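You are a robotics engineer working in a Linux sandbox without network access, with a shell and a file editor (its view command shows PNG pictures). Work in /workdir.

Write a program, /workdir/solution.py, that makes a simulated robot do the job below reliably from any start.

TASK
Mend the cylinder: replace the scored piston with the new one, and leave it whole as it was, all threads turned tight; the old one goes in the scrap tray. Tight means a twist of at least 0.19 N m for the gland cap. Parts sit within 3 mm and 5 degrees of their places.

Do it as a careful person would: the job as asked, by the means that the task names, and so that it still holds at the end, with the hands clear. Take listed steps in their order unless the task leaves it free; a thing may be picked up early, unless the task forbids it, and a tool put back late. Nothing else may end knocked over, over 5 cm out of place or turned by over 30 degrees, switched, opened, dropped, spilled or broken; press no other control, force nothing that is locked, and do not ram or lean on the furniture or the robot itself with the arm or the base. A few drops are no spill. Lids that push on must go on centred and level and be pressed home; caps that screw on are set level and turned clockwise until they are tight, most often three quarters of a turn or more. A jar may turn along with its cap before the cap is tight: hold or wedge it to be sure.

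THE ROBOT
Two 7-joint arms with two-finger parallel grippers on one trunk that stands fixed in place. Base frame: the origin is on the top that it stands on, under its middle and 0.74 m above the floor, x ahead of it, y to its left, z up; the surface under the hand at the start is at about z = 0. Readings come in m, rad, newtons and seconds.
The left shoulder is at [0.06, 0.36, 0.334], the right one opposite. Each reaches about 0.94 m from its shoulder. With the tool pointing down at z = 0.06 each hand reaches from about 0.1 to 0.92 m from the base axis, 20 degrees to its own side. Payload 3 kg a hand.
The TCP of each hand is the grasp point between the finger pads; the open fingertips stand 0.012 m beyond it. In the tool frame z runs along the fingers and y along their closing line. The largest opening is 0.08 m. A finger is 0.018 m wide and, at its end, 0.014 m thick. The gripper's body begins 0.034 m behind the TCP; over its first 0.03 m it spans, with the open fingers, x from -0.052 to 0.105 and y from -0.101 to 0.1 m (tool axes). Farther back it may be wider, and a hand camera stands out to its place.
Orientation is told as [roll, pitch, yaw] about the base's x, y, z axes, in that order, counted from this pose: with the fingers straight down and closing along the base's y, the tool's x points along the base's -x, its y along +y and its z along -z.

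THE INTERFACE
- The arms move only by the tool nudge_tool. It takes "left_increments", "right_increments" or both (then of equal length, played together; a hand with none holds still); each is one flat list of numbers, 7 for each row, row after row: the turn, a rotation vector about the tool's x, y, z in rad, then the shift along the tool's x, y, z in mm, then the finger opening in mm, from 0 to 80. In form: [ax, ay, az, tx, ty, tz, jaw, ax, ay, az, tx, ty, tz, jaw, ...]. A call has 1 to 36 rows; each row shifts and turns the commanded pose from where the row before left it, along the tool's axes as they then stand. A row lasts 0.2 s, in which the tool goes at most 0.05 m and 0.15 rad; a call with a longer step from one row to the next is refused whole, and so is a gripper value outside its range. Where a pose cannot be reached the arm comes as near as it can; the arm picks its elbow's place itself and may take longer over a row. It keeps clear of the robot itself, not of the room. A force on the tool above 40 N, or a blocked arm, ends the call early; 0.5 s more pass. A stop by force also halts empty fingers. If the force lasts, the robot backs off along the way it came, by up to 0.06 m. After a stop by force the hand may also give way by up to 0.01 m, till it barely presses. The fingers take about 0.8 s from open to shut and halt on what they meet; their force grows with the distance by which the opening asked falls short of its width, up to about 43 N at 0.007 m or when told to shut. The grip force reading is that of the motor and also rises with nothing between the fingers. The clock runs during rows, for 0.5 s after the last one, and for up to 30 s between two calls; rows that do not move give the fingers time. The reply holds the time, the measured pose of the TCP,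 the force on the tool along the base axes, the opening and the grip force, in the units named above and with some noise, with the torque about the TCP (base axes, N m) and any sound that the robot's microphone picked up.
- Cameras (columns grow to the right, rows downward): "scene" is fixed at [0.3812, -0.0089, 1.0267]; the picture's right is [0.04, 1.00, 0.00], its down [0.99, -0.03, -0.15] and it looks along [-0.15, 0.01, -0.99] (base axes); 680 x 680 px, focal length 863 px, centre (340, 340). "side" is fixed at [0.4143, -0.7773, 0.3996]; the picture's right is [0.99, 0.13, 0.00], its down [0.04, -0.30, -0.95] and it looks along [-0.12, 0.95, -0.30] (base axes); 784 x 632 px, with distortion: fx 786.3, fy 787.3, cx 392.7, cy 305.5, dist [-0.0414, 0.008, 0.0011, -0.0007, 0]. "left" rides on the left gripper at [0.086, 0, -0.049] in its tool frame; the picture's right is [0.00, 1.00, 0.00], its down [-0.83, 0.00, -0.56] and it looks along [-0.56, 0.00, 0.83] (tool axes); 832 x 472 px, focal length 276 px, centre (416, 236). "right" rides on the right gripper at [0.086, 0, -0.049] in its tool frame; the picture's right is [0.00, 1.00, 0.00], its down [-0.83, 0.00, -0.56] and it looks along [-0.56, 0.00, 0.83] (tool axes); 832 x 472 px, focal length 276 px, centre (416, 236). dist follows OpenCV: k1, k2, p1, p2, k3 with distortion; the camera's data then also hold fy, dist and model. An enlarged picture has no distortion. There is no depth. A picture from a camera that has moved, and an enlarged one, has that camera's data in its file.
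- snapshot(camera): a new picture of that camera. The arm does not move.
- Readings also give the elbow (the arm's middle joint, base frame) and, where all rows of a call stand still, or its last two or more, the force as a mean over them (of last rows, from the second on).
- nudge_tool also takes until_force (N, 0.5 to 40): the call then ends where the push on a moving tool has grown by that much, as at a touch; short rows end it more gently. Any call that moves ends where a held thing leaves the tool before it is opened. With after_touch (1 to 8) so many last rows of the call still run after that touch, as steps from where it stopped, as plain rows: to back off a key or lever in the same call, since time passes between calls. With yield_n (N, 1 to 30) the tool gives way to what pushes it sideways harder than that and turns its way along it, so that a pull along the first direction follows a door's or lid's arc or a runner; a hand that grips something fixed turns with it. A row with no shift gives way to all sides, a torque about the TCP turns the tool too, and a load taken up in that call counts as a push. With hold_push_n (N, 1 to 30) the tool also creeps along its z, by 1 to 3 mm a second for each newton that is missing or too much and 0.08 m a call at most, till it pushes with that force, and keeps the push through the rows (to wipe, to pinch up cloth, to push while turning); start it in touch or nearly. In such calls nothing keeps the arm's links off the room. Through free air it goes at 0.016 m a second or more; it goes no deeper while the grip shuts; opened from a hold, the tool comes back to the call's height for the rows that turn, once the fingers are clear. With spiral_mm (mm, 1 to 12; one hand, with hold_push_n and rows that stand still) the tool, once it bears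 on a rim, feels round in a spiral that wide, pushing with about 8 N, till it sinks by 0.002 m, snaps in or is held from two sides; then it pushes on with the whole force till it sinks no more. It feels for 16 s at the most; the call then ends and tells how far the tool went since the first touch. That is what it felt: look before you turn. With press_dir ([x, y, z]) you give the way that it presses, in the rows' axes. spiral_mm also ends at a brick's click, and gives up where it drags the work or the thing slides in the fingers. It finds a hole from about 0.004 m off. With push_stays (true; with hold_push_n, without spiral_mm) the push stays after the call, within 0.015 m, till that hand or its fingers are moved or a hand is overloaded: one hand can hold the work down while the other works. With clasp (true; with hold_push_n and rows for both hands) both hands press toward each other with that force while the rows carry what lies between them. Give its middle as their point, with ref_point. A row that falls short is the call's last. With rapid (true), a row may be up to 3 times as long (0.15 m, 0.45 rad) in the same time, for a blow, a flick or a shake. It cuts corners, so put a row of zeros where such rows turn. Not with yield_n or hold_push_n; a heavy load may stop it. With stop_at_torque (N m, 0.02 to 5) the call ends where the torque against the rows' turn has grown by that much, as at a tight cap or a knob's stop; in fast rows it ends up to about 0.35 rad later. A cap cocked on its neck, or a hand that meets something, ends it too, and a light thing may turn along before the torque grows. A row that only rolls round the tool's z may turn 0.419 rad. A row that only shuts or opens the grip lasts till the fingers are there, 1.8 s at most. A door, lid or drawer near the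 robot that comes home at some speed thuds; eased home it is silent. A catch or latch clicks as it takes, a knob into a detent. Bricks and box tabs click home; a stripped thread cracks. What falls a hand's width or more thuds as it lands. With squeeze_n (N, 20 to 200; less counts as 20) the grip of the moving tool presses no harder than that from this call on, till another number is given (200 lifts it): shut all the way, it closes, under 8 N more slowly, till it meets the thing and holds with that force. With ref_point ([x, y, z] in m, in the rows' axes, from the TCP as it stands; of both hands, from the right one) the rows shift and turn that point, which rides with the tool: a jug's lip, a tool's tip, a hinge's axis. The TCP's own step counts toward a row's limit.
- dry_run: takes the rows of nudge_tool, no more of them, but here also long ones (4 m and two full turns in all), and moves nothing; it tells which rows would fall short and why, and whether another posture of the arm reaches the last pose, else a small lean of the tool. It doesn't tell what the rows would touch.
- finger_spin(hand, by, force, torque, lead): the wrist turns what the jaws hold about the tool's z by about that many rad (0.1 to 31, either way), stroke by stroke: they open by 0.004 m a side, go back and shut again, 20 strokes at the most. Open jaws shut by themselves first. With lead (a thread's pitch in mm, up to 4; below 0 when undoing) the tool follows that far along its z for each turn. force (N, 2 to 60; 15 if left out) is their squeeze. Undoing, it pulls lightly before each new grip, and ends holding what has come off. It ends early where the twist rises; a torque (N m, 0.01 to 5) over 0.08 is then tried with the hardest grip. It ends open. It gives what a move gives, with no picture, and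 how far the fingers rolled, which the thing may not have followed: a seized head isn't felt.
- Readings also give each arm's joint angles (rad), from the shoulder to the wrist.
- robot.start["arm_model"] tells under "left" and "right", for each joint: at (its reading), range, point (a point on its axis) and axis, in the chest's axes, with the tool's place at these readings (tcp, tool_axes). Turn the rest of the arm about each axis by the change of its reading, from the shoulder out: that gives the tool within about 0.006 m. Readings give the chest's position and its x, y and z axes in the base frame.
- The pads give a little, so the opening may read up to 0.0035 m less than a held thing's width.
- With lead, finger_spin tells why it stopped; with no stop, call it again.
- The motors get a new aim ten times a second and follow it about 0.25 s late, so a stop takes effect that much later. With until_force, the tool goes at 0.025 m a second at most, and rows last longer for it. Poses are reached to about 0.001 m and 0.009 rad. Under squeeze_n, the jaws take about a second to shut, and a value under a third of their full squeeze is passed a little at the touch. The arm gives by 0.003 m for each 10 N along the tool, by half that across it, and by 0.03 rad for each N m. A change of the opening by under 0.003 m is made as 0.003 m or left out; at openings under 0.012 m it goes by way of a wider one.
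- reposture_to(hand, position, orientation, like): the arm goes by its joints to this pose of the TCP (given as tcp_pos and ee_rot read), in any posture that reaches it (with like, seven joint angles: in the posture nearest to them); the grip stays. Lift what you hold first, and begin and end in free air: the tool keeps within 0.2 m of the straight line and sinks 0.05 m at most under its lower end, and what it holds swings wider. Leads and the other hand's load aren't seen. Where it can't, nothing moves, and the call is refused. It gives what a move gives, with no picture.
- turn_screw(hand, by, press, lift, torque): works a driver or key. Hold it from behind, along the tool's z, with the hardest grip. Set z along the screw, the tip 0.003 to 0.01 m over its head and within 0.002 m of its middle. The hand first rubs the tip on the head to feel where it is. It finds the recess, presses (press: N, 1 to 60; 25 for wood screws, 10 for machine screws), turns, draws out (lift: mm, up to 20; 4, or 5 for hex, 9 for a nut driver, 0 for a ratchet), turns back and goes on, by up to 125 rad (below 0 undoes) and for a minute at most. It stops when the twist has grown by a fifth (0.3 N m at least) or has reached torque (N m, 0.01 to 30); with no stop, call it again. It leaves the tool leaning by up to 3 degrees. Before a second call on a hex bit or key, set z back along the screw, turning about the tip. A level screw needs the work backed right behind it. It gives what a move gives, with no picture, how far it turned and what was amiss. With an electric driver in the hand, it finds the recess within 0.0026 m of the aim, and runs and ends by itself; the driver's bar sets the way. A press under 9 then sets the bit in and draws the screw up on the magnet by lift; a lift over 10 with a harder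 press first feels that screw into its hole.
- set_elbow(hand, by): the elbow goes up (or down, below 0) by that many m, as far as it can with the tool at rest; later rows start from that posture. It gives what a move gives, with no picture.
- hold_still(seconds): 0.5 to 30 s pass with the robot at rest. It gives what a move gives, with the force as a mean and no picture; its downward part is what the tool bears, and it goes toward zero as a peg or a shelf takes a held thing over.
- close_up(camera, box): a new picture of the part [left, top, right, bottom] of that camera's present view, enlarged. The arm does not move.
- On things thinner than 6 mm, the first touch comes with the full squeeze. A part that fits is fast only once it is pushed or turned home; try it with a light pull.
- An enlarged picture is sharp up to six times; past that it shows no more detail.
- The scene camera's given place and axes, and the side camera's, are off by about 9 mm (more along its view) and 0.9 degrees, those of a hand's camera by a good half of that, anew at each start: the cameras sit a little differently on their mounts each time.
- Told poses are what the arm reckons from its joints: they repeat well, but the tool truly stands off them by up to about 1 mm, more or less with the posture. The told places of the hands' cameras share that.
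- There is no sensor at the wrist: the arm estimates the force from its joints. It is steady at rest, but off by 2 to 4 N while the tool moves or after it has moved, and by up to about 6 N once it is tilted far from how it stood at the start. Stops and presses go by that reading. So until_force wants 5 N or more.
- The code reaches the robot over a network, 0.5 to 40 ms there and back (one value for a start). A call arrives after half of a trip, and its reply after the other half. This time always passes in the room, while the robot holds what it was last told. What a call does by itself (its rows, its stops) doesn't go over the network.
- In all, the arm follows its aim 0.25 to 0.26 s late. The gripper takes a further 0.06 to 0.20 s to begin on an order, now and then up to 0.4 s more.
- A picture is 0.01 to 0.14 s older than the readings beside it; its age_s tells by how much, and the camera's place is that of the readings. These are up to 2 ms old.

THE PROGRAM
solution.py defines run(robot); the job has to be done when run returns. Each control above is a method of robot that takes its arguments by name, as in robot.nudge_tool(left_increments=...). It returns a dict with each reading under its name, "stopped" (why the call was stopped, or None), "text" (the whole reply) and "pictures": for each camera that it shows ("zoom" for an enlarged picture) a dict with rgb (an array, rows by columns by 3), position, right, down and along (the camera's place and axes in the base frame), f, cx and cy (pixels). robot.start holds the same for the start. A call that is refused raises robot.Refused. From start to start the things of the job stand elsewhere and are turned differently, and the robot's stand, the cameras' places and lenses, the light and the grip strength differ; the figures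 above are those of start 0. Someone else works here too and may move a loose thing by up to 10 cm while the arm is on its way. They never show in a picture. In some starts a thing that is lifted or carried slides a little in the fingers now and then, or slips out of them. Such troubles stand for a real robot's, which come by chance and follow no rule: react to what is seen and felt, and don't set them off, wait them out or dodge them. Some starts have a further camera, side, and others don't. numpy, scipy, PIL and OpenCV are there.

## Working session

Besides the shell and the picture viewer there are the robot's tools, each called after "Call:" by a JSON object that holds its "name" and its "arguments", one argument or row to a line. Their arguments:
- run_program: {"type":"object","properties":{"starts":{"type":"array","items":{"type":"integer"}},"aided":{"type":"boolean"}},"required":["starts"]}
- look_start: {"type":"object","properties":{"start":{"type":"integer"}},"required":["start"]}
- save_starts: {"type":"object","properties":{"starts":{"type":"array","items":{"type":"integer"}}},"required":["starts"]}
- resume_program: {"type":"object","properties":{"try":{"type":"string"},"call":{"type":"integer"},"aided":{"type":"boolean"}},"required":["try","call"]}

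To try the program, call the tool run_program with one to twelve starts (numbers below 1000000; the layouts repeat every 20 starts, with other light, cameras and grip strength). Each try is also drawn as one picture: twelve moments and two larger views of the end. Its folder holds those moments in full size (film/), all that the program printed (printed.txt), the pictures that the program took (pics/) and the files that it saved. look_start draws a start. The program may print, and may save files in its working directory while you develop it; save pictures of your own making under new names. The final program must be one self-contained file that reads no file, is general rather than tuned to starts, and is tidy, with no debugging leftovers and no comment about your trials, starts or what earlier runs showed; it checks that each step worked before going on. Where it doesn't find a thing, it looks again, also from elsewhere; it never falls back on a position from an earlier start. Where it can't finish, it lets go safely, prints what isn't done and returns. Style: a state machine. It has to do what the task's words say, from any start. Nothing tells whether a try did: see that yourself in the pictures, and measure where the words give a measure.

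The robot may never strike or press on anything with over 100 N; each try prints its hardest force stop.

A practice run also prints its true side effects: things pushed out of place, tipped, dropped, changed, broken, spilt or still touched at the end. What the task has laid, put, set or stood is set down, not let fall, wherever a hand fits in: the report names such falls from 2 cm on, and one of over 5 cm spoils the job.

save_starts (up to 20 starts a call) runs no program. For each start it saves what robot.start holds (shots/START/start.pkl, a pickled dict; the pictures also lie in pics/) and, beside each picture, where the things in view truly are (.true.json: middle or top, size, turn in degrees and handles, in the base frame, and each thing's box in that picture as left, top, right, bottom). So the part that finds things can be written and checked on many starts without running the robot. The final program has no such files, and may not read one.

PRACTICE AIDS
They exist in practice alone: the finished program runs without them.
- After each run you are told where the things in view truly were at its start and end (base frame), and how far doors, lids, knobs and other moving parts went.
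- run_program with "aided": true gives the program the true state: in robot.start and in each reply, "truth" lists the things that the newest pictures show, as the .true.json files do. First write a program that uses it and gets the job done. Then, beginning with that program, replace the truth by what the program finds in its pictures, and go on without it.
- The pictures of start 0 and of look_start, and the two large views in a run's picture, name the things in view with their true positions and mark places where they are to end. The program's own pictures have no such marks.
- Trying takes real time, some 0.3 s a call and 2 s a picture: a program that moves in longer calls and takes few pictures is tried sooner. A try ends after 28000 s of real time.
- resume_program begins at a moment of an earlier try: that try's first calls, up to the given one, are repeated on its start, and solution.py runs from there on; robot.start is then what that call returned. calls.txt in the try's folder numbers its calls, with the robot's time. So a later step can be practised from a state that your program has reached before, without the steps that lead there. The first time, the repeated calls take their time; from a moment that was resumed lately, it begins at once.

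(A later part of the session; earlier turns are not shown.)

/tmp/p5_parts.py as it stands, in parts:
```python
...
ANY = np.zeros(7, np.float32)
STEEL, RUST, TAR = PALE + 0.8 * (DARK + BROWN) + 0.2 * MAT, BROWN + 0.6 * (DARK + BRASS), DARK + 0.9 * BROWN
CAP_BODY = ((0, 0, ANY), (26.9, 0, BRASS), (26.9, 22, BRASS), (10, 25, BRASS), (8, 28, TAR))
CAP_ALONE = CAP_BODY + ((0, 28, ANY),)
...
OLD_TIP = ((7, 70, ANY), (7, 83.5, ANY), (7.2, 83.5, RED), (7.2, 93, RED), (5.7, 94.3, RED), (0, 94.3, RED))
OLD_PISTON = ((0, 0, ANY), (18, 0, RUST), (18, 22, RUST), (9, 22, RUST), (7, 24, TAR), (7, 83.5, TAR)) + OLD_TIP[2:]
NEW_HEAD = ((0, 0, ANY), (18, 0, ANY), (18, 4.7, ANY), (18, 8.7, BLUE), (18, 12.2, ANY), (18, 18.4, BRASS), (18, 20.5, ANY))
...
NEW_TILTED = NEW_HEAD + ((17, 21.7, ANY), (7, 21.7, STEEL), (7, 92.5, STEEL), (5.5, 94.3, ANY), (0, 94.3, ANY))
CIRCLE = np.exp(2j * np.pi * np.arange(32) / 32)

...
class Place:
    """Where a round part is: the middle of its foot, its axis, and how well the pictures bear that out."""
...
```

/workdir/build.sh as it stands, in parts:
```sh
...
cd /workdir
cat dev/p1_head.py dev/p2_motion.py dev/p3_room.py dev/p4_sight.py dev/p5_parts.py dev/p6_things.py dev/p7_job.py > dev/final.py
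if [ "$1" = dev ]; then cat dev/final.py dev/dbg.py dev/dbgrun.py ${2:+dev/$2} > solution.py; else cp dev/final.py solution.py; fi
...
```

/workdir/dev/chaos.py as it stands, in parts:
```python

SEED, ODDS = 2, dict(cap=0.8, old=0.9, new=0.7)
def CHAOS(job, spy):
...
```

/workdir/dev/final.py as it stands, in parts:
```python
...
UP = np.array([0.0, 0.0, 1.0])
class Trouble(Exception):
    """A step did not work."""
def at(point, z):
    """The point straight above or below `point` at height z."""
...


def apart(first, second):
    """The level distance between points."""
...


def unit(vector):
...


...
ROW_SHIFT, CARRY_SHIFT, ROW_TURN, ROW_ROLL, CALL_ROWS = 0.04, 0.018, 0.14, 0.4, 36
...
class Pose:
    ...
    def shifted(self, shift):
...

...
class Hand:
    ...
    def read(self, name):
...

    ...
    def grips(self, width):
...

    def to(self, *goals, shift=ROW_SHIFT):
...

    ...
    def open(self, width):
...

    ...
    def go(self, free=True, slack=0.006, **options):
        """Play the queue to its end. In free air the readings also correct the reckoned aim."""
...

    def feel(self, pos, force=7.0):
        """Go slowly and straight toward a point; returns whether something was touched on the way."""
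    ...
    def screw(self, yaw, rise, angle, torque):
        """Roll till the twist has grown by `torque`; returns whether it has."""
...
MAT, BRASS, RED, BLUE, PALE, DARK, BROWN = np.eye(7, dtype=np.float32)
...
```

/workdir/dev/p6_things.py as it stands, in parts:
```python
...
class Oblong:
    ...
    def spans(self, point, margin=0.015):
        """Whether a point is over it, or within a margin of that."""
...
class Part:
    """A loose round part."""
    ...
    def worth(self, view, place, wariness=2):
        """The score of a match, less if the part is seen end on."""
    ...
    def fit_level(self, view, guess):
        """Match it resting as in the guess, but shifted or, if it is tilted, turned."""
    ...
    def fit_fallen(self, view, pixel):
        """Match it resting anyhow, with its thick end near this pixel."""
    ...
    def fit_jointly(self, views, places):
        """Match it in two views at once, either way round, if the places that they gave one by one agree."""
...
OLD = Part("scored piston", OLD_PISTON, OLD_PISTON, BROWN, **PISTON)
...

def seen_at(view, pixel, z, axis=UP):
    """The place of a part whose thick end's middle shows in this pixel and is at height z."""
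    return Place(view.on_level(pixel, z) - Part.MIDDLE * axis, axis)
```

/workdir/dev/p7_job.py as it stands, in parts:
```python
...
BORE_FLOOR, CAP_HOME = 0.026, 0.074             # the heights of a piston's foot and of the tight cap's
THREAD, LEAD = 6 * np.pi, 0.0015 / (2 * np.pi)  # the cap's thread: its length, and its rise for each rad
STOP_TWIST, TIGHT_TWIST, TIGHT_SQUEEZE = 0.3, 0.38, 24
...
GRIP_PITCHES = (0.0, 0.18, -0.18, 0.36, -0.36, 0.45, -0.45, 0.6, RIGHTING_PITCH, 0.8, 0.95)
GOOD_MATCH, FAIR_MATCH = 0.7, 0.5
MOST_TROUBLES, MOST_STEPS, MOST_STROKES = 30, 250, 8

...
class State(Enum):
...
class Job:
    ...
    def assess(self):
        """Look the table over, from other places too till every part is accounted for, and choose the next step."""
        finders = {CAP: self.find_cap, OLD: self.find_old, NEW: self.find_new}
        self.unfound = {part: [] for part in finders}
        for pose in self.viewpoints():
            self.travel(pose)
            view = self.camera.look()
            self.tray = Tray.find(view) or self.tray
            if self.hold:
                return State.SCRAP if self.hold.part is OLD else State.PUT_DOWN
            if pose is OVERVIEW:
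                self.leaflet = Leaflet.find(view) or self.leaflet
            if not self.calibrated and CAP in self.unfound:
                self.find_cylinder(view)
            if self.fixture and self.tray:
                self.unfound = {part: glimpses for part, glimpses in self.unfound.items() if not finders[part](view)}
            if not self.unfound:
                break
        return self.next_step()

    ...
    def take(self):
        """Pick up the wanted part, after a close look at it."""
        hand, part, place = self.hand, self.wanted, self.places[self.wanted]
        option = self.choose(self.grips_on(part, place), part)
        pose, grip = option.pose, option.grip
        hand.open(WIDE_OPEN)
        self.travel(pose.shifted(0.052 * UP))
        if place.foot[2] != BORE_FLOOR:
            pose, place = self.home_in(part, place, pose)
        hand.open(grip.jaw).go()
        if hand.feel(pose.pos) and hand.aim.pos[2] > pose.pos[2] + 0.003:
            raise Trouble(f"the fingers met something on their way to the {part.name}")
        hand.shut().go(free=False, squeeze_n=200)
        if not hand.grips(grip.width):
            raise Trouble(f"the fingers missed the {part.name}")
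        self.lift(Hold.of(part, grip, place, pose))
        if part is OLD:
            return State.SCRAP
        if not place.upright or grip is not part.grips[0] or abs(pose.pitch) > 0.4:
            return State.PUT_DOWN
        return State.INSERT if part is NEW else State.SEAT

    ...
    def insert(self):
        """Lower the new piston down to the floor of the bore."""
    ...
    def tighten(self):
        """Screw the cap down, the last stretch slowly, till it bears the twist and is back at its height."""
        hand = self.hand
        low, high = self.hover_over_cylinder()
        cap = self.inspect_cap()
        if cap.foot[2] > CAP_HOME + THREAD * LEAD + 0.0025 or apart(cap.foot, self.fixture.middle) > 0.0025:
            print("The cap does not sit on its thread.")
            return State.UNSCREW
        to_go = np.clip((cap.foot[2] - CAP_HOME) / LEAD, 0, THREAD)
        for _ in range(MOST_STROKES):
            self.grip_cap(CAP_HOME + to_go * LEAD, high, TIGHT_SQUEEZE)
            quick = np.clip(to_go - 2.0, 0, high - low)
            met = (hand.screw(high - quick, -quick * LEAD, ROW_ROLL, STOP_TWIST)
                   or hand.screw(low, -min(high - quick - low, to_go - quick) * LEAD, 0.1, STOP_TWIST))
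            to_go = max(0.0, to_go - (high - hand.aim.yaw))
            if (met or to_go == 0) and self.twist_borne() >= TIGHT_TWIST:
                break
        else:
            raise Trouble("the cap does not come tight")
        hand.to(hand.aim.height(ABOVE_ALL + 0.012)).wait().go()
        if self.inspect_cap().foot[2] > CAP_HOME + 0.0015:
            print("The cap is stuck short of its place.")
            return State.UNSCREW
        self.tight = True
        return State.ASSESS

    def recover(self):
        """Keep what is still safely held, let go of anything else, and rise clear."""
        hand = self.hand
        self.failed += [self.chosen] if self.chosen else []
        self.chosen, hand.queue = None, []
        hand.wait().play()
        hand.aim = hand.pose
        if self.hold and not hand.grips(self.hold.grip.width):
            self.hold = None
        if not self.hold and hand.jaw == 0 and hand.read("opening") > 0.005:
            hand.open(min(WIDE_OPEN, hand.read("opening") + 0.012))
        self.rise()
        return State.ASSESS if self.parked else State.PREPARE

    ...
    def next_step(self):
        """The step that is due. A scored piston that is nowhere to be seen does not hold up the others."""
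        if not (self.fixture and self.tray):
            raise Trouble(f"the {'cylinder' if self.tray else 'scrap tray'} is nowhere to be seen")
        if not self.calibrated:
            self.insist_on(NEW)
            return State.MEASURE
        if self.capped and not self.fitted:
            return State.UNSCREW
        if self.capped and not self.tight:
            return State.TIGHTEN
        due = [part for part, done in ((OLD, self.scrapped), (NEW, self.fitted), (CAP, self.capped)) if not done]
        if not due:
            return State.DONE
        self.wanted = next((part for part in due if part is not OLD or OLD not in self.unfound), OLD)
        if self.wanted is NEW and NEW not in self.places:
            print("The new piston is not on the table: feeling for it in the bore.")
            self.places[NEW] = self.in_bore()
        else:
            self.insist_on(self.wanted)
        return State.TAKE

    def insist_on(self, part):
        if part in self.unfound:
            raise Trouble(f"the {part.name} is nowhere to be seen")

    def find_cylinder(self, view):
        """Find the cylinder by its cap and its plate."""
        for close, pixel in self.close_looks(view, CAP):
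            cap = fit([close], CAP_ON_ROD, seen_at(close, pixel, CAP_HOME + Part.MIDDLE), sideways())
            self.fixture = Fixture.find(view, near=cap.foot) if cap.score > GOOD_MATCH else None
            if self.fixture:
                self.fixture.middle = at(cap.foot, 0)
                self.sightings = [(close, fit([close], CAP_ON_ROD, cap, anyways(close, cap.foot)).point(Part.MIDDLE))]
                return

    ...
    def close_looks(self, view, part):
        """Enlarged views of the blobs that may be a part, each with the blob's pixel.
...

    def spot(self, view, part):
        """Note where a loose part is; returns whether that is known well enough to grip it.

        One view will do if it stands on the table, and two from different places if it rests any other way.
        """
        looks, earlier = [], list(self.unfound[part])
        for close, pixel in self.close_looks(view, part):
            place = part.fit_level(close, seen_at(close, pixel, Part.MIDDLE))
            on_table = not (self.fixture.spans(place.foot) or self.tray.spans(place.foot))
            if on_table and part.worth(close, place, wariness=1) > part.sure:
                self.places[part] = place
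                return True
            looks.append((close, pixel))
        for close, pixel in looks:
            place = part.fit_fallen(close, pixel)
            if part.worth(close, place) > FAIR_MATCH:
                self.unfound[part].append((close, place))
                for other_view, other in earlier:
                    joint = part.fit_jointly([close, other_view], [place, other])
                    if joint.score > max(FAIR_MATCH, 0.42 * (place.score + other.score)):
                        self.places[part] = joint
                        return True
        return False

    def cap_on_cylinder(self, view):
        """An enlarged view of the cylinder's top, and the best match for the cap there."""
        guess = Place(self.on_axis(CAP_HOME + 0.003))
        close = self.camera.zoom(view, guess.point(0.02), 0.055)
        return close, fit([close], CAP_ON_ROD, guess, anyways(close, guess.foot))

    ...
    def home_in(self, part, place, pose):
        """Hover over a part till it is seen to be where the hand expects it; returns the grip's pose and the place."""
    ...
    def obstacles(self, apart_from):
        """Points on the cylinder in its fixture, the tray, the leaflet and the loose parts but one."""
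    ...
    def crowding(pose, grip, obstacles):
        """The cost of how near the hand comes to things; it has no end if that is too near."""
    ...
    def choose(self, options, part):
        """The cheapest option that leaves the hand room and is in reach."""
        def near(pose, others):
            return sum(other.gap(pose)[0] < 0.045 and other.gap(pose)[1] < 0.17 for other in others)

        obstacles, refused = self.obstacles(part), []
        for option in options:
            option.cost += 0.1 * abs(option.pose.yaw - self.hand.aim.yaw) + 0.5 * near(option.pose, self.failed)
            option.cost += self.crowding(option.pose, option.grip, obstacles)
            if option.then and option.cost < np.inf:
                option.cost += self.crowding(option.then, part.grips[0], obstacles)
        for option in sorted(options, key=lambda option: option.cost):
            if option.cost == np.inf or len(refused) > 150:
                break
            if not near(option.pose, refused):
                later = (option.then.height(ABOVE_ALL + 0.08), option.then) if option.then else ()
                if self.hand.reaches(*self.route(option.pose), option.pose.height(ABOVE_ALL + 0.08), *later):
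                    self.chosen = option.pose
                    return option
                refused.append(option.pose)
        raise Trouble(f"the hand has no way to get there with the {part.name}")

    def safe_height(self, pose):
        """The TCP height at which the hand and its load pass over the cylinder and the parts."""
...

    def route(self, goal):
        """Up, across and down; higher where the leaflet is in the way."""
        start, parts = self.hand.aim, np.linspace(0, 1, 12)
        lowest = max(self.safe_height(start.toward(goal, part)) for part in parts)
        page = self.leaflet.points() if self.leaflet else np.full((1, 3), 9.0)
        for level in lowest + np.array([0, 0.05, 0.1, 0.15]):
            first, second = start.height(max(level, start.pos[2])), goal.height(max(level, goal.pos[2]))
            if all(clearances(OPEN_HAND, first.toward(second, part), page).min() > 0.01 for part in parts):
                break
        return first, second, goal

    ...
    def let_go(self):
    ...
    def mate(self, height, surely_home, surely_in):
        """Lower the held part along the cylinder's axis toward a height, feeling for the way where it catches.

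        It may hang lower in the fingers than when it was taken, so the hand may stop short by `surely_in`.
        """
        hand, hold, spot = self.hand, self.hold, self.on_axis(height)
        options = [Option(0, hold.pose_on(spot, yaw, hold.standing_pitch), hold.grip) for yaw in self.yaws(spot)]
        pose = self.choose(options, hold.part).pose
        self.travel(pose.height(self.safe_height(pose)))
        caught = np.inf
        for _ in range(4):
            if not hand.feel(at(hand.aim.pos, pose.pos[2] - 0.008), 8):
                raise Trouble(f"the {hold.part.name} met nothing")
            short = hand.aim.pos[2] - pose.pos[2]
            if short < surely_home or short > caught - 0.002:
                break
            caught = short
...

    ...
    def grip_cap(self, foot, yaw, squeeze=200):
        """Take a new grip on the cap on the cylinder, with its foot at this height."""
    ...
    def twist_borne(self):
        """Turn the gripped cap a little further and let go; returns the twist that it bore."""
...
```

```bash
cd /workdir && cat > /tmp/sub.py <<'EOF'
def sub(path, old, new):
    path = "/workdir/dev/" + path
    s = open(path).read()
    assert s.count(old) == 1, (path, old, s.count(old))
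    open(path, "w").write(s.replace(old, new))
def between(path, start, end, new):
    path = "/workdir/dev/" + path
    s = open(path).read()
    assert s.count(start) == 1, (start, s.count(start))
    a = s.index(start); b = s.index(end, a + 1)
    open(path, "w").write(s[:a] + new + s[b:])
EOF
python3 - <<'EOF'
import sys; sys.path.insert(0, "/tmp")
from sub import *
sub("p5_parts.py", '''STEEL, RUST, TAR = PALE + 0.8 * (DARK + BROWN) + 0.2 * MAT, BROWN + 0.6 * (DARK + BRASS), DARK + 0.9 * BROWN
''', '''STEEL, WORN_STEEL = PALE + 0.8 * (DARK + BROWN) + 0.2 * MAT, 0.95 * (PALE + DARK + BROWN)
RUST, RUBBER = BROWN + 0.6 * BRASS + 0.4 * DARK, DARK + 0.9 * BROWN
''')
sub("p5_parts.py", "(8, 28, TAR))", "(8, 28, RUBBER))")
sub("p5_parts.py", "(9, 22, RUST), (7, 24, TAR), (7, 83.5, TAR)) + OLD_TIP[2:]", "(9, 22, RUST), (7, 24, ANY), (7, 83.5, WORN_STEEL)) + OLD_TIP[2:]")
sub("p5_parts.py", "CIRCLE = np", "GOOD_MATCH, FAIR_MATCH = 0.7, 0.5\nCIRCLE = np")
sub("p7_job.py", "GOOD_MATCH, FAIR_MATCH = 0.7, 0.5\n", "")
sub("p6_things.py", '''def seen_at(view, pixel, z, axis=UP):''', '''class Search:
    """The search for a part that may rest anyhow: its glimpses, and the best place on which two views agree."""

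    def __init__(self, part):
        self.part, self.glimpses, self.best = part, [], Place(np.zeros(3))

    def add(self, looks):
        """Take in the enlarged views from one more viewpoint, each with its blob's pixel."""
        earlier = list(self.glimpses)
        for close, pixel in looks:
            place = self.part.fit_fallen(close, pixel)
            if self.part.worth(close, place) > FAIR_MATCH:
                self.glimpses.append((close, place))
                joint = [self.part.fit_jointly([close, view], [place, other]) for view, other in earlier]
                self.best = max([self.best] + joint, key=lambda place: place.score)

    @property
    def in_vain(self):
        return self.best.score < FAIR_MATCH


def seen_at(view, pixel, z, axis=UP):''')
p = "p7_job.py"
sub(p, "self.unfound = {part: [] for part in finders}", "self.unfound = {part: Search(part) for part in finders}")
sub(p, "{part: glimpses for part, glimpses in self.unfound.items() if not finders[part](view)}", "{part: search for part, search in self.unfound.items() if not finders[part](view)}")
sub(p, '''        self.wanted = next((part for part in due if part is not OLD or OLD not in self.unfound), OLD)
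''', '''        put_off = due[0] is OLD and OLD in self.unfound and self.unfound[OLD].in_vain
        self.wanted = due[1] if put_off and len(due) > 1 else due[0]
''')
between(p, "    def insist_on(self, part):", "    def find_cylinder", '''    def insist_on(self, part):
        """Make do with a fair match for a part that was not clearly seen."""
        if part in self.unfound:
            if self.unfound[part].in_vain:
                raise Trouble(f"the {part.name} is nowhere to be seen")
            self.places[part] = self.unfound[part].best

''')
between(p, "    def spot(self, view, part):", "    def cap_on_cylinder", '''    def spot(self, view, part):
        """Look for a loose part; returns whether its place is now known well enough to grip it.

        One view will do if it stands on the table. It takes two if it rests any other way, or where a grip has failed.
        """
        looks, search = [], self.unfound[part]
        for close, pixel in self.close_looks(view, part):
            place = part.fit_level(close, seen_at(close, pixel, Part.MIDDLE))
            doubtful = (self.fixture.spans(place.foot) or self.tray.spans(place.foot)
                        or any(apart(pose.pos, place.foot) < 0.01 for pose in self.failed))
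            if not doubtful and part.worth(close, place, wariness=1) > part.sure:
                self.places[part] = place
                return True
            looks.append((close, pixel))
        search.add(looks)
        if search.best.score > GOOD_MATCH:
            self.places[part] = search.best
        return search.best.score > GOOD_MATCH

''')
sub(p, '''            pose, place = self.home_in(part, place, pose)
        hand.open(grip.jaw).go()
        if hand.feel(pose.pos) and hand.aim.pos[2] > pose.pos[2] + 0.003:
            raise Trouble(f"the fingers met something on their way to the {part.name}")
''', '''            pose, place = self.home_in(part, place, pose)
            self.places[part] = place
            if self.crowding(pose, grip, self.obstacles(part)) == np.inf:
                self.failed.append(pose)
                return State.TAKE
        hand.open(grip.jaw).go()
        if hand.feel(pose.pos):
            if hand.aim.pos[2] > pose.pos[2] + 0.006:
                raise Trouble(f"the fingers met something on their way to the {part.name}")
            pose = hand.aim.shifted(0.001 * UP)
            hand.to(pose)
''')
sub(p, "+ 0.5 * near(option.pose, self.failed)", "+ 1.5 * near(option.pose, self.failed)")
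sub(p, '''        start, parts = self.hand.aim, np.linspace(0, 1, 12)
''', '''        start, parts = self.backed_off(self.hand.aim), np.linspace(0, 1, 12)
''')
sub(p, '''    def route(self, goal):
        """Up, across and down; higher where the leaflet is in the way."""
''', '''    def backed_off(self, pose):
        """The pose, moved out from the idle arm's shoulder if it is high enough for that and close to it."""
        away = at(pose.pos - self.idle_hand.shoulder, 0)
        aloft = pose.pos[2] > self.safe_height(pose) - 0.015
        return pose.shifted(unit(away) * max(0, 0.24 - np.linalg.norm(away)) * aloft)

    def route(self, goal):
        """Up, across and down; higher where the leaflet is in the way."""
''')
sub(p, '''            if short < surely_home or short > caught - 0.002:
''', '''            if short < surely_home or short > caught - 0.002 or not hand.grips(hold.grip.width):
''')
between(p, "        to_go = np.clip((cap.foot[2] - CAP_HOME) / LEAD, 0, THREAD)", "        else:\n            raise Trouble(\"the cap does not come tight\")", '''        to_go, squeeze = np.clip((cap.foot[2] - CAP_HOME) / LEAD, 0, THREAD), TIGHT_SQUEEZE
        for _ in range(MOST_STROKES):
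            self.grip_cap(CAP_HOME + to_go * LEAD, high, squeeze)
            quick = np.clip(to_go - 2.0, 0, high - low)
            met = (hand.screw(high - quick, -quick * LEAD, ROW_ROLL, STOP_TWIST)
                   or hand.screw(low, -min(high - quick - low, to_go - quick) * LEAD, 0.1, STOP_TWIST))
            to_go = max(0.0, to_go - (high - hand.aim.yaw))
            twist = self.twist_borne() if met or to_go == 0 else 0.0
            if twist >= TIGHT_TWIST:
                break
            if twist > TIGHT_TWIST / 2:
                squeeze += 5
''')
sub(p, "MOST_STROKES = 30, 250, 8", "MOST_STROKES = 30, 250, 10")
EOF
sed -i 's/^SEED, ODDS = 2/SEED, ODDS = 2/' dev/chaos.py; ./build.sh dev chaos.py; python3 /tmp/b.py 2>&1 | tail -32
```

```text
built
-- scored piston [0.3    0.07   0.0199] [ 0.97  0.17 -0.15]
    choose  cost 3.44 pos [0.3107 0.0719 0.0393] yaw -1.40 pitch 0.00 grip (0.011, 0.022) then None 
  ways [(10.0, 0.0, False)] 0.2
== scrap wanted None cpu 6.6
    choose  cost 10.00 pos [0.37   0.1344 0.0447] yaw 0.00 pitch 0.00 grip (0.011, 0.022) then None 
   XXX Stop()
   0.2
-- gland cap [ 0.3 -0.2  0. ] [0. 0. 1.]
    choose  cost 0.14 pos [ 0.3   -0.2    0.015] yaw -1.18 pitch 0.00 grip (0.015, 0.054) then None 
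  ways [(np.float64(0.0), np.float64(0.0), True)] 0.2
== put_down wanted None cpu 6.8
    choose  cost 1.55 pos [ 0.18  -0.04   0.015] yaw 0.00 pitch 0.00 grip (0.015, 0.054) then None 
   XXX Stop()
   0.6
== seat wanted None cpu 7.3
    choose  cost 1.23 pos [ 0.335  -0.05    0.0935] yaw 0.00 pitch 0.00 grip (0.015, 0.054) then None 
   XXX Stop()
   0.6
-- gland cap [ 0.3   -0.2    0.026] [-0. -0. -1.]
    choose  cost 13.37 pos [ 0.3    -0.2     0.0172] yaw 0.39 pitch -0.45 grip (0.015, 0.054) then None 
  ways [(np.float64(12.881592653589795), np.float64(0.9608), False), (np.float64(13.201592653589794), np.float64(0.8808), False)] 0.3
== put_down wanted None cpu 7.5
    choose  cost 15.66 pos [ 0.3848 -0.322   0.029 ] yaw -0.39 pitch 0.96 grip (0.015, 0.054) then -3.53 
   XXX Stop()
   1.1
-- gland cap [ 0.3   -0.2    0.027] [0.54 0.84 0.  ]
    choose  cost 6.93 pos [ 0.3081 -0.1874  0.027 ] yaw -2.14 pitch 0.00 grip (0.015, 0.054) then None 
  ways [(np.float64(5.541592653589793), np.float64(0.9708), True), (np.float64(10.0), np.float64(0.0), False)] 0.0
== put_down wanted None cpu 8.4
    choose  cost 7.29 pos [ 0.1802 -0.0395  0.0275] yaw -1.96 pitch 0.97 grip (0.015, 0.054) then None 
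   XXX Stop()
   0.9
```

```bash
cd /workdir && python3 - <<'EOF'
import sys; sys.path.insert(0, "/tmp")
from sub import *
sub("p7_job.py", '''        hand.aim = hand.pose
        self.let_go()
        return State.ASSESS
''', '''        hand.aim = hand.pose
        self.failed.append(hand.aim)
        self.let_go()
        return State.ASSESS
''')
EOF
./build.sh dev chaos.py
```

```text
built
```

Call:
{"name": "run_program", "arguments": {
  "starts": [2,4,13,6,9,11,12,14,16,17,19,24],
  "aided": true
}}

```text
start 2: the program ran to its end; ended at 502 s after 394 calls; force stops 0; side effects: cc piston old was dropped, not set down; cc gland was dropped, not set down; cc piston was dropped, not set down; picture: runs/018_start2/film.png
truly, at the start (base frame, m): new piston middle [0.226, -0.187, 0.047], turned -146.0 degrees; gland cap middle [0.285, 0.0, 0.087], turned -90.0 degrees; scored piston middle [0.285, 0.0, 0.073], turned -90.0 degrees; scrap tray top [0.32, 0.22, 0.004], turned -90.0 degrees; leaflet middle [0.557, -0.1, 0.133], turned -107.0 degrees
truly, at the end (base frame, m): new piston middle [0.285, 0.0, 0.073], turned 56.0 degrees; gland cap middle [0.285, 0.0, 0.087], turned -124.0 degrees; scored piston middle [0.332, 0.191, 0.018], turned 132.0 degrees; scrap tray top [0.32, 0.22, 0.004], turned -90.0 degrees; leaflet middle [0.557, -0.1, 0.133], turned -107.0 degrees; scrap tray middle [0.32, 0.22, 0.018], turned -90.0 degrees
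PUT_DOWN: the held thing left the tool (injected)
SCRAP: the held thing left the tool (injected)
INSERT: the held thing left the tool (injected)
TAKE: the arm fell short
TAKE: stopped in row 7 (left hand): the held thing left the tool; the commanded pose is now the measured one
PUT_DOWN: the new piston did not come to rest at the expected height
PUT_DOWN: the new piston did not come to rest at the expected height
TAKE: the gland cap is not where it was
Done: the new piston is in, the cap is tight and the scored piston is in the scrap tray.
prep asse meas unsc put_ DROP reco asse take scra DROP reco asse take scra asse take inse DROP reco asse take reco asse take reco asse take put_ reco asse put_ reco asse put_ asse take put_ asse take inse asse take reco asse take seat tigh tw0.67 asse calls 394 t 501.5

start 4: the program ran to its end; ended at 296 s after 234 calls; force stops 0; side effects: none; picture: runs/018_start4/film.png
truly, at the start (base frame, m): new piston middle [0.174, -0.254, 0.047], turned -82.0 degrees; gland cap middle [0.285, -0.1, 0.087], turned -90.0 degrees; scored piston middle [0.285, -0.1, 0.073], turned -90.0 degrees; scrap tray top [0.32, 0.12, 0.004], turned -90.0 degrees; leaflet middle [0.555, -0.104, 0.133], turned -77.0 degrees
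truly, at the end (base frame, m): new piston middle [0.285, -0.1, 0.073], turned -80.0 degrees; gland cap middle [0.285, -0.1, 0.087], turned -22.0 degrees; scored piston middle [0.317, 0.124, 0.018], turned -97.0 degrees; scrap tray top [0.32, 0.12, 0.004], turned -90.0 degrees; leaflet middle [0.555, -0.104, 0.133], turned -77.0 degrees; scrap tray middle [0.32, 0.12, 0.018], turned -90.0 degrees
PUT_DOWN: the held thing left the tool (injected)
TAKE: the held thing left the tool (injected)
TAKE: the held thing left the tool (injected)
Done: the new piston is in, the cap is tight and the scored piston is in the scrap tray.
prep asse meas unsc put_ DROP reco asse take DROP reco asse take scra asse take DROP reco asse take inse asse take seat tigh tw0.70 asse calls 234 t 295.8

start 13: the program ran to its end; ended at 382 s after 332 calls; force stops 0; side effects: none; picture: runs/018_start13/film.png
truly, at the start (base frame, m): new piston middle [0.23, -0.202, 0.047], turned 123.0 degrees; gland cap middle [0.335, -0.05, 0.087], turned -90.0 degrees; scored piston middle [0.335, -0.05, 0.073], turned -90.0 degrees; scrap tray top [0.37, 0.17, 0.004], turned -90.0 degrees; leaflet middle [0.513, -0.179, 0.133], turned -92.0 degrees; scrap tray middle [0.37, 0.17, 0.018], turned -90.0 degrees
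truly, at the end (base frame, m): new piston middle [0.335, -0.05, 0.073], turned 146.0 degrees; gland cap middle [0.335, -0.05, 0.087], turned -86.0 degrees; scored piston middle [0.372, 0.173, 0.051], turned -91.0 degrees; scrap tray top [0.37, 0.17, 0.004], turned -90.0 degrees; leaflet middle [0.513, -0.179, 0.133], turned -92.0 degrees; scrap tray middle [0.37, 0.17, 0.018], turned -90.0 degrees
TAKE: the held thing left the tool (injected)
TAKE: the hand has no way to get there with the scored piston
INSERT: the held thing left the tool (injected)
TAKE: the new piston is not where it was
ASSESS: the new piston is nowhere to be seen
SEAT: the held thing left the tool (injected)
Done: the new piston is in, the cap is tight and the scored piston is in the scrap tray.
prep asse meas unsc put_ asse take DROP reco asse take reco asse take scra asse take inse DROP reco asse take reco asse reco asse take inse asse take seat DROP reco asse take seat tigh tw0.46 asse calls 332 t 381.2

start 6: the program ran to its end; ended at 394 s after 272 calls; force stops 0; side effects: cc piston old was dropped, not set down; cc piston was dropped, not set down; picture: runs/018_start6/film.png
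truly, at the start (base frame, m): new piston middle [0.286, -0.237, 0.047], turned -153.0 degrees; gland cap middle [0.285, 0.0, 0.087], turned -90.0 degrees; scored piston middle [0.285, 0.0, 0.073], turned -90.0 degrees; scrap tray top [0.32, 0.22, 0.004], turned -90.0 degrees; leaflet middle [0.6, 0.05, 0.133], turned -106.0 degrees; scrap tray middle [0.32, 0.22, 0.018], turned -90.0 degrees
truly, at the end (base frame, m): new piston middle [0.285, 0.0, 0.073], turned -24.0 degrees; gland cap middle [0.285, 0.0, 0.087], turned -70.0 degrees; scored piston middle [0.337, 0.22, 0.018], turned 0.0 degrees; scrap tray top [0.32, 0.22, 0.004], turned -90.0 degrees; leaflet middle [0.6, 0.05, 0.133], turned -106.0 degrees; scrap tray middle [0.32, 0.22, 0.018], turned -90.0 degrees
PUT_DOWN: the held thing left the tool (injected)
SCRAP: the held thing left the tool (injected)
TAKE: the held thing left the tool (injected)
Done: the new piston is in, the cap is tight and the scored piston is in the scrap tray.
prep asse meas unsc put_ DROP reco asse take scra DROP reco asse take scra asse take DROP reco asse take put_ asse take put_ asse take inse asse take take seat tigh tw0.38 asse calls 272 t 393.3

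start 9: the program ran to its end; ended at 293 s after 185 calls; force stops 0; side effects: cc piston old was dropped, not set down; cc gland was dropped, not set down; picture: runs/018_start9/film.png
truly, at the start (base frame, m): new piston middle [0.363, -0.161, 0.047], turned 96.0 degrees; gland cap middle [0.335, -0.05, 0.087], turned -90.0 degrees; scored piston middle [0.335, -0.05, 0.073], turned -90.0 degrees; scrap tray top [0.37, 0.17, 0.004], turned -90.0 degrees; leaflet middle [0.593, -0.168, 0.133], turned -93.0 degrees; scrap tray middle [0.37, 0.17, 0.018], turned -90.0 degrees
truly, at the end (base frame, m): new piston middle [0.335, -0.05, 0.073], turned 97.0 degrees; gland cap middle [0.335, -0.05, 0.087], turned -77.0 degrees; scored piston middle [0.356, 0.175, 0.018], turned 163.0 degrees; scrap tray top [0.37, 0.17, 0.004], turned -90.0 degrees; scrap tray middle [0.37, 0.17, 0.018], turned -90.0 degrees; leaflet middle [0.593, -0.168, 0.133], turned -93.0 degrees
SCRAP: the held thing left the tool (injected)
TAKE: the held thing left the tool (injected)
TAKE: the held thing left the tool (injected)
Done: the new piston is in, the cap is tight and the scored piston is in the scrap tray.
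prep asse meas unsc put_ asse take scra DROP reco asse take scra asse take DROP reco asse take inse asse take DROP reco asse take seat tigh tw0.27 tw0.74 asse calls 185 t 292.4

start 11: the program ran to its end; ended at 434 s after 246 calls; force stops 0; side effects: cc piston old was dropped, not set down; cc gland was dropped, not set down; picture: runs/018_start11/film.png
truly, at the start (base frame, m): new piston middle [0.38, -0.256, 0.047], turned -132.0 degrees; gland cap middle [0.285, -0.1, 0.087], turned -90.0 degrees; scored piston middle [0.285, -0.1, 0.073], turned -90.0 degrees; scrap tray top [0.32, 0.12, 0.004], turned -90.0 degrees; leaflet middle [0.576, -0.061, 0.133], turned -103.0 degrees; scrap tray middle [0.32, 0.12, 0.018], turned -90.0 degrees
truly, at the end (base frame, m): new piston middle [0.285, -0.1, 0.073], turned -131.0 degrees; gland cap middle [0.285, -0.1, 0.087], turned -18.0 degrees; scored piston middle [0.316, 0.123, 0.018], turned -2.0 degrees; scrap tray top [0.32, 0.12, 0.004], turned -90.0 degrees; scrap tray middle [0.32, 0.12, 0.018], turned -90.0 degrees; leaflet middle [0.576, -0.061, 0.133], turned -103.0 degrees
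PUT_DOWN: the held thing left the tool (injected)
SCRAP: the held thing left the tool (injected)
SCRAP: the scored piston did not come to rest at the expected height
SCRAP: the scored piston did not come to rest at the expected height
SCRAP: the scored piston did not come to rest at the expected height
SCRAP: the scored piston did not come to rest at the expected height
SCRAP: the scored piston did not come to rest at the expected height
SCRAP: the scored piston did not come to rest at the expected height
SCRAP: the scored piston did not come to rest at the expected height
TAKE: the held thing left the tool (injected)
Done: the new piston is in, the cap is tight and the scored piston is in the scrap tray.
prep asse meas unsc put_ DROP reco asse take scra DROP reco asse take scra reco asse scra reco asse scra reco asse scra reco asse scra reco asse scra reco asse scra reco asse scra asse take DROP reco asse take inse asse take seat tigh tw0.80 asse calls 246 t 433.9

start 12: the program ran to its end; ended at 255 s after 161 calls; force stops 0; side effects: cc gland was dropped, not set down; cc piston old was dropped, not set down; picture: runs/018_start12/film.png
truly, at the start (base frame, m): new piston middle [0.446, -0.182, 0.047], turned 90.0 degrees; gland cap middle [0.335, -0.05, 0.087], turned -90.0 degrees; scored piston middle [0.335, -0.05, 0.073], turned -90.0 degrees; scrap tray top [0.37, 0.17, 0.004], turned -90.0 degrees; leaflet middle [0.631, -0.156, 0.133], turned -97.0 degrees; scrap tray middle [0.37, 0.17, 0.018], turned -90.0 degrees
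truly, at the end (base frame, m): new piston middle [0.335, -0.05, 0.073], turned 90.0 degrees; gland cap middle [0.335, -0.05, 0.087], turned -4.0 degrees; scored piston middle [0.337, 0.178, 0.051], turned -142.0 degrees; scrap tray top [0.371, 0.173, 0.004], turned -90.0 degrees; scrap tray middle [0.371, 0.173, 0.018], turned -90.0 degrees; leaflet middle [0.631, -0.156, 0.133], turned -97.0 degrees
PUT_DOWN: the held thing left the tool (injected)
SCRAP: the held thing left the tool (injected)
Done: the new piston is in, the cap is tight and the scored piston is in the scrap tray.
prep asse meas unsc put_ DROP reco asse take scra DROP reco asse take scra asse take inse asse take seat tigh tw0.45 asse calls 161 t 254.6

start 14: the program ran to its end; ended at 260 s after 165 calls; force stops 0; side effects: none; picture: runs/018_start14/film.png
truly, at the start (base frame, m): new piston middle [0.249, -0.195, 0.047], turned 17.0 degrees; gland cap middle [0.235, -0.1, 0.087], turned -90.0 degrees; scored piston middle [0.235, -0.1, 0.073], turned -90.0 degrees; scrap tray top [0.27, 0.12, 0.004], turned -90.0 degrees; leaflet middle [0.521, -0.02, 0.133], turned -83.0 degrees; scrap tray middle [0.27, 0.12, 0.018], turned -90.0 degrees
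truly, at the end (base frame, m): new piston middle [0.235, -0.1, 0.073], turned 16.0 degrees; gland cap middle [0.235, -0.1, 0.087], turned -12.0 degrees; scored piston middle [0.272, 0.126, 0.018], turned -40.0 degrees; scrap tray top [0.271, 0.123, 0.004], turned -88.0 degrees; leaflet middle [0.521, -0.02, 0.133], turned -83.0 degrees; scrap tray middle [0.271, 0.123, 0.018], turned -88.0 degrees
SCRAP: the held thing left the tool (injected)
TAKE: the held thing left the tool (injected)
Done: the new piston is in, the cap is tight and the scored piston is in the scrap tray.
prep asse meas unsc put_ asse take scra DROP reco asse take scra asse take inse asse take DROP reco asse take seat tigh tw0.45 asse calls 165 t 259.9

start 16: the program ran to its end; ended at 257 s after 164 calls; force stops 0; side effects: cc piston old was dropped, not set down; cc piston was dropped, not set down; cc gland was dropped, not set down; picture: runs/018_start16/film.png
truly, at the start (base frame, m): new piston middle [0.364, -0.177, 0.047], turned 0.0 degrees; gland cap middle [0.335, -0.05, 0.087], turned -90.0 degrees; scored piston middle [0.335, -0.05, 0.073], turned -90.0 degrees; scrap tray top [0.37, 0.17, 0.004], turned -90.0 degrees; leaflet middle [0.626, 0.064, 0.133], turned -87.0 degrees; scrap tray middle [0.37, 0.17, 0.018], turned -90.0 degrees
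truly, at the end (base frame, m): new piston middle [0.335, -0.05, 0.073], turned -22.0 degrees; gland cap middle [0.335, -0.05, 0.087], turned -95.0 degrees; scored piston middle [0.372, 0.173, 0.018], turned -72.0 degrees; scrap tray top [0.37, 0.172, 0.004], turned -89.0 degrees; scrap tray middle [0.37, 0.172, 0.018], turned -89.0 degrees; leaflet middle [0.626, 0.064, 0.133], turned -87.0 degrees
PUT_DOWN: the held thing left the tool (injected)
SCRAP: the held thing left the tool (injected)
INSERT: the held thing left the tool (injected)
Done: the new piston is in, the cap is tight and the scored piston is in the scrap tray.
prep asse meas unsc put_ DROP reco asse take scra DROP reco asse take scra asse take inse DROP reco asse take inse asse take seat tigh tw0.50 asse calls 164 t 256.7

start 17: the program ran to its end; ended at 518 s after 358 calls; force stops 2, the hardest at 40 N; side effects: cc gland was dropped, not set down; cc piston old was dropped, not set down; picture: runs/018_start17/film.png
truly, at the start (base frame, m): new piston middle [0.36, -0.187, 0.047], turned 54.0 degrees; gland cap middle [0.335, -0.05, 0.087], turned -90.0 degrees; scored piston middle [0.335, -0.05, 0.073], turned -90.0 degrees; scrap tray top [0.37, 0.17, 0.004], turned -90.0 degrees; leaflet middle [0.643, -0.144, 0.133], turned -79.0 degrees; scrap tray middle [0.37, 0.17, 0.018], turned -90.0 degrees
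truly, at the end (base frame, m): new piston middle [0.335, -0.05, 0.073], turned 55.0 degrees; gland cap middle [0.335, -0.05, 0.087], turned -52.0 degrees; scored piston middle [0.368, 0.182, 0.051], turned -166.0 degrees; scrap tray top [0.371, 0.177, 0.004], turned -90.0 degrees; scrap tray middle [0.371, 0.177, 0.018], turned -90.0 degrees; leaflet middle [0.643, -0.144, 0.133], turned -79.0 degrees
PUT_DOWN: stopped in row 17 (left hand): the force on the tool passed its limit at 40 N (the readings are from after the stop); the commanded pose is now the measured one
PUT_DOWN: stopped in row 17 (left hand): the force on the tool passed its limit at 40 N (the readings are from after the stop); the commanded pose is now the measured one
SCRAP: the held thing left the tool (injected)
TAKE: the scored piston is not where it was
TAKE: the scored piston is not where it was
TAKE: the scored piston is not where it was
SEAT: the held thing left the tool (injected)
Done: the new piston is in, the cap is tight and the scored piston is in the scrap tray.
prep asse meas unsc put_ reco asse put_ reco asse put_ asse take scra DROP reco asse take reco asse take reco asse take reco asse take scra asse take inse asse take seat DROP reco asse take seat tigh tw0.50 asse calls 358 t 517.7

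start 19: the program ran to its end; ended at 415 s after 584 calls; force stops 0; side effects: cc piston old was dropped, not set down; picture: runs/018_start19/film.png
truly, at the start (base frame, m): new piston middle [0.313, -0.15, 0.047], turned -23.0 degrees; gland cap middle [0.335, 0.0, 0.087], turned -90.0 degrees; scored piston middle [0.335, 0.0, 0.073], turned -90.0 degrees; scrap tray top [0.37, 0.22, 0.004], turned -90.0 degrees; scrap tray middle [0.37, 0.22, 0.018], turned -90.0 degrees; leaflet middle [0.605, 0.057, 0.133], turned -82.0 degrees
truly, at the end (base frame, m): new piston middle [0.313, -0.15, 0.047], turned -23.0 degrees; gland cap middle [0.179, -0.001, 0.013], turned -22.0 degrees; scored piston middle [0.472, 0.077, 0.014], turned -29.0 degrees; scrap tray top [0.37, 0.228, 0.004], turned -90.0 degrees; leaflet middle [0.605, 0.057, 0.133], turned -82.0 degrees
SCRAP: the held thing left the tool (injected)
TAKE: the hand has no way to get there with the scored piston
TAKE: the hand has no way to get there with the scored piston
TAKE: the hand has no way to get there with the scored piston
TAKE: the hand has no way to get there with the scored piston
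TAKE: the hand has no way to get there with the scored piston
TAKE: the hand has no way to get there with the scored piston
TAKE: the hand has no way to get there with the scored piston
TAKE: the hand has no way to get there with the scored piston
TAKE: the hand has no way to get there with the scored piston
TAKE: the hand has no way to get there with the scored piston
TAKE: the hand has no way to get there with the scored piston
TAKE: the hand has no way to get there with the scored piston
TAKE: the hand has no way to get there with the scored piston
TAKE: the hand has no way to get there with the scored piston
TAKE: the hand has no way to get there with the scored piston
TAKE: the hand has no way to get there with the scored piston
TAKE: the hand has no way to get there with the scored piston
TAKE: the hand has no way to get there with the scored piston
TAKE: the hand has no way to get there with the scored piston
TAKE: the hand has no way to get there with the scored piston
TAKE: the hand has no way to get there with the scored piston
TAKE: the hand has no way to get there with the scored piston
TAKE: the hand has no way to get there with the scored piston
TAKE: the hand has no way to get there with the scored piston
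TAKE: the hand has no way to get there with the scored piston
TAKE: the hand has no way to get there with the scored piston
TAKE: the hand has no way to get there with the scored piston
TAKE: the hand has no way to get there with the scored piston
TAKE: the hand has no way to get there with the scored piston
Not finished: the scored piston is not in the scrap tray; the new piston is not in the cylinder; the cap has not been put back and tightened.
prep asse meas unsc put_ asse take scra DROP reco asse take reco asse take reco asse take take reco asse take reco asse take reco asse take reco asse take reco asse take reco asse take reco asse take reco asse take reco asse take reco asse take reco asse take reco asse take reco asse take reco asse take reco asse take reco asse take reco asse take reco asse take reco asse take reco asse take reco asse take reco asse take reco asse take reco asse take reco asse take reco asse take reco reco calls 584 t 414.6

start 24: the program ran to its end; ended at 336 s after 288 calls; force stops 0; side effects: cc gland was dropped, not set down; cc piston old was dropped, not set down; picture: runs/018_start24/film.png
truly, at the start (base frame, m): new piston middle [0.174, -0.254, 0.047], turned -82.0 degrees; gland cap middle [0.285, -0.1, 0.087], turned -90.0 degrees; scored piston middle [0.285, -0.1, 0.073], turned -90.0 degrees; scrap tray top [0.32, 0.12, 0.004], turned -90.0 degrees; leaflet middle [0.555, -0.104, 0.133], turned -77.0 degrees; scrap tray middle [0.32, 0.12, 0.018], turned -90.0 degrees
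truly, at the end (base frame, m): new piston middle [0.285, -0.1, 0.073], turned -54.0 degrees; gland cap middle [0.285, -0.1, 0.087], turned -44.0 degrees; scored piston middle [0.321, 0.116, 0.051], turned -90.0 degrees; scrap tray top [0.32, 0.12, 0.004], turned -90.0 degrees; leaflet middle [0.555, -0.104, 0.133], turned -77.0 degrees; scrap tray middle [0.32, 0.12, 0.018], turned -90.0 degrees
SCRAP: the held thing left the tool (injected)
TAKE: the scored piston is not where it was
SEAT: the held thing left the tool (injected)
Done: the new piston is in, the cap is tight and the scored piston is in the scrap tray.
prep asse meas unsc put_ asse take scra DROP reco asse take reco asse take scra asse take inse asse take seat DROP reco asse take seat tigh tw0.05 tw0.52 asse calls 288 t 335.5
```

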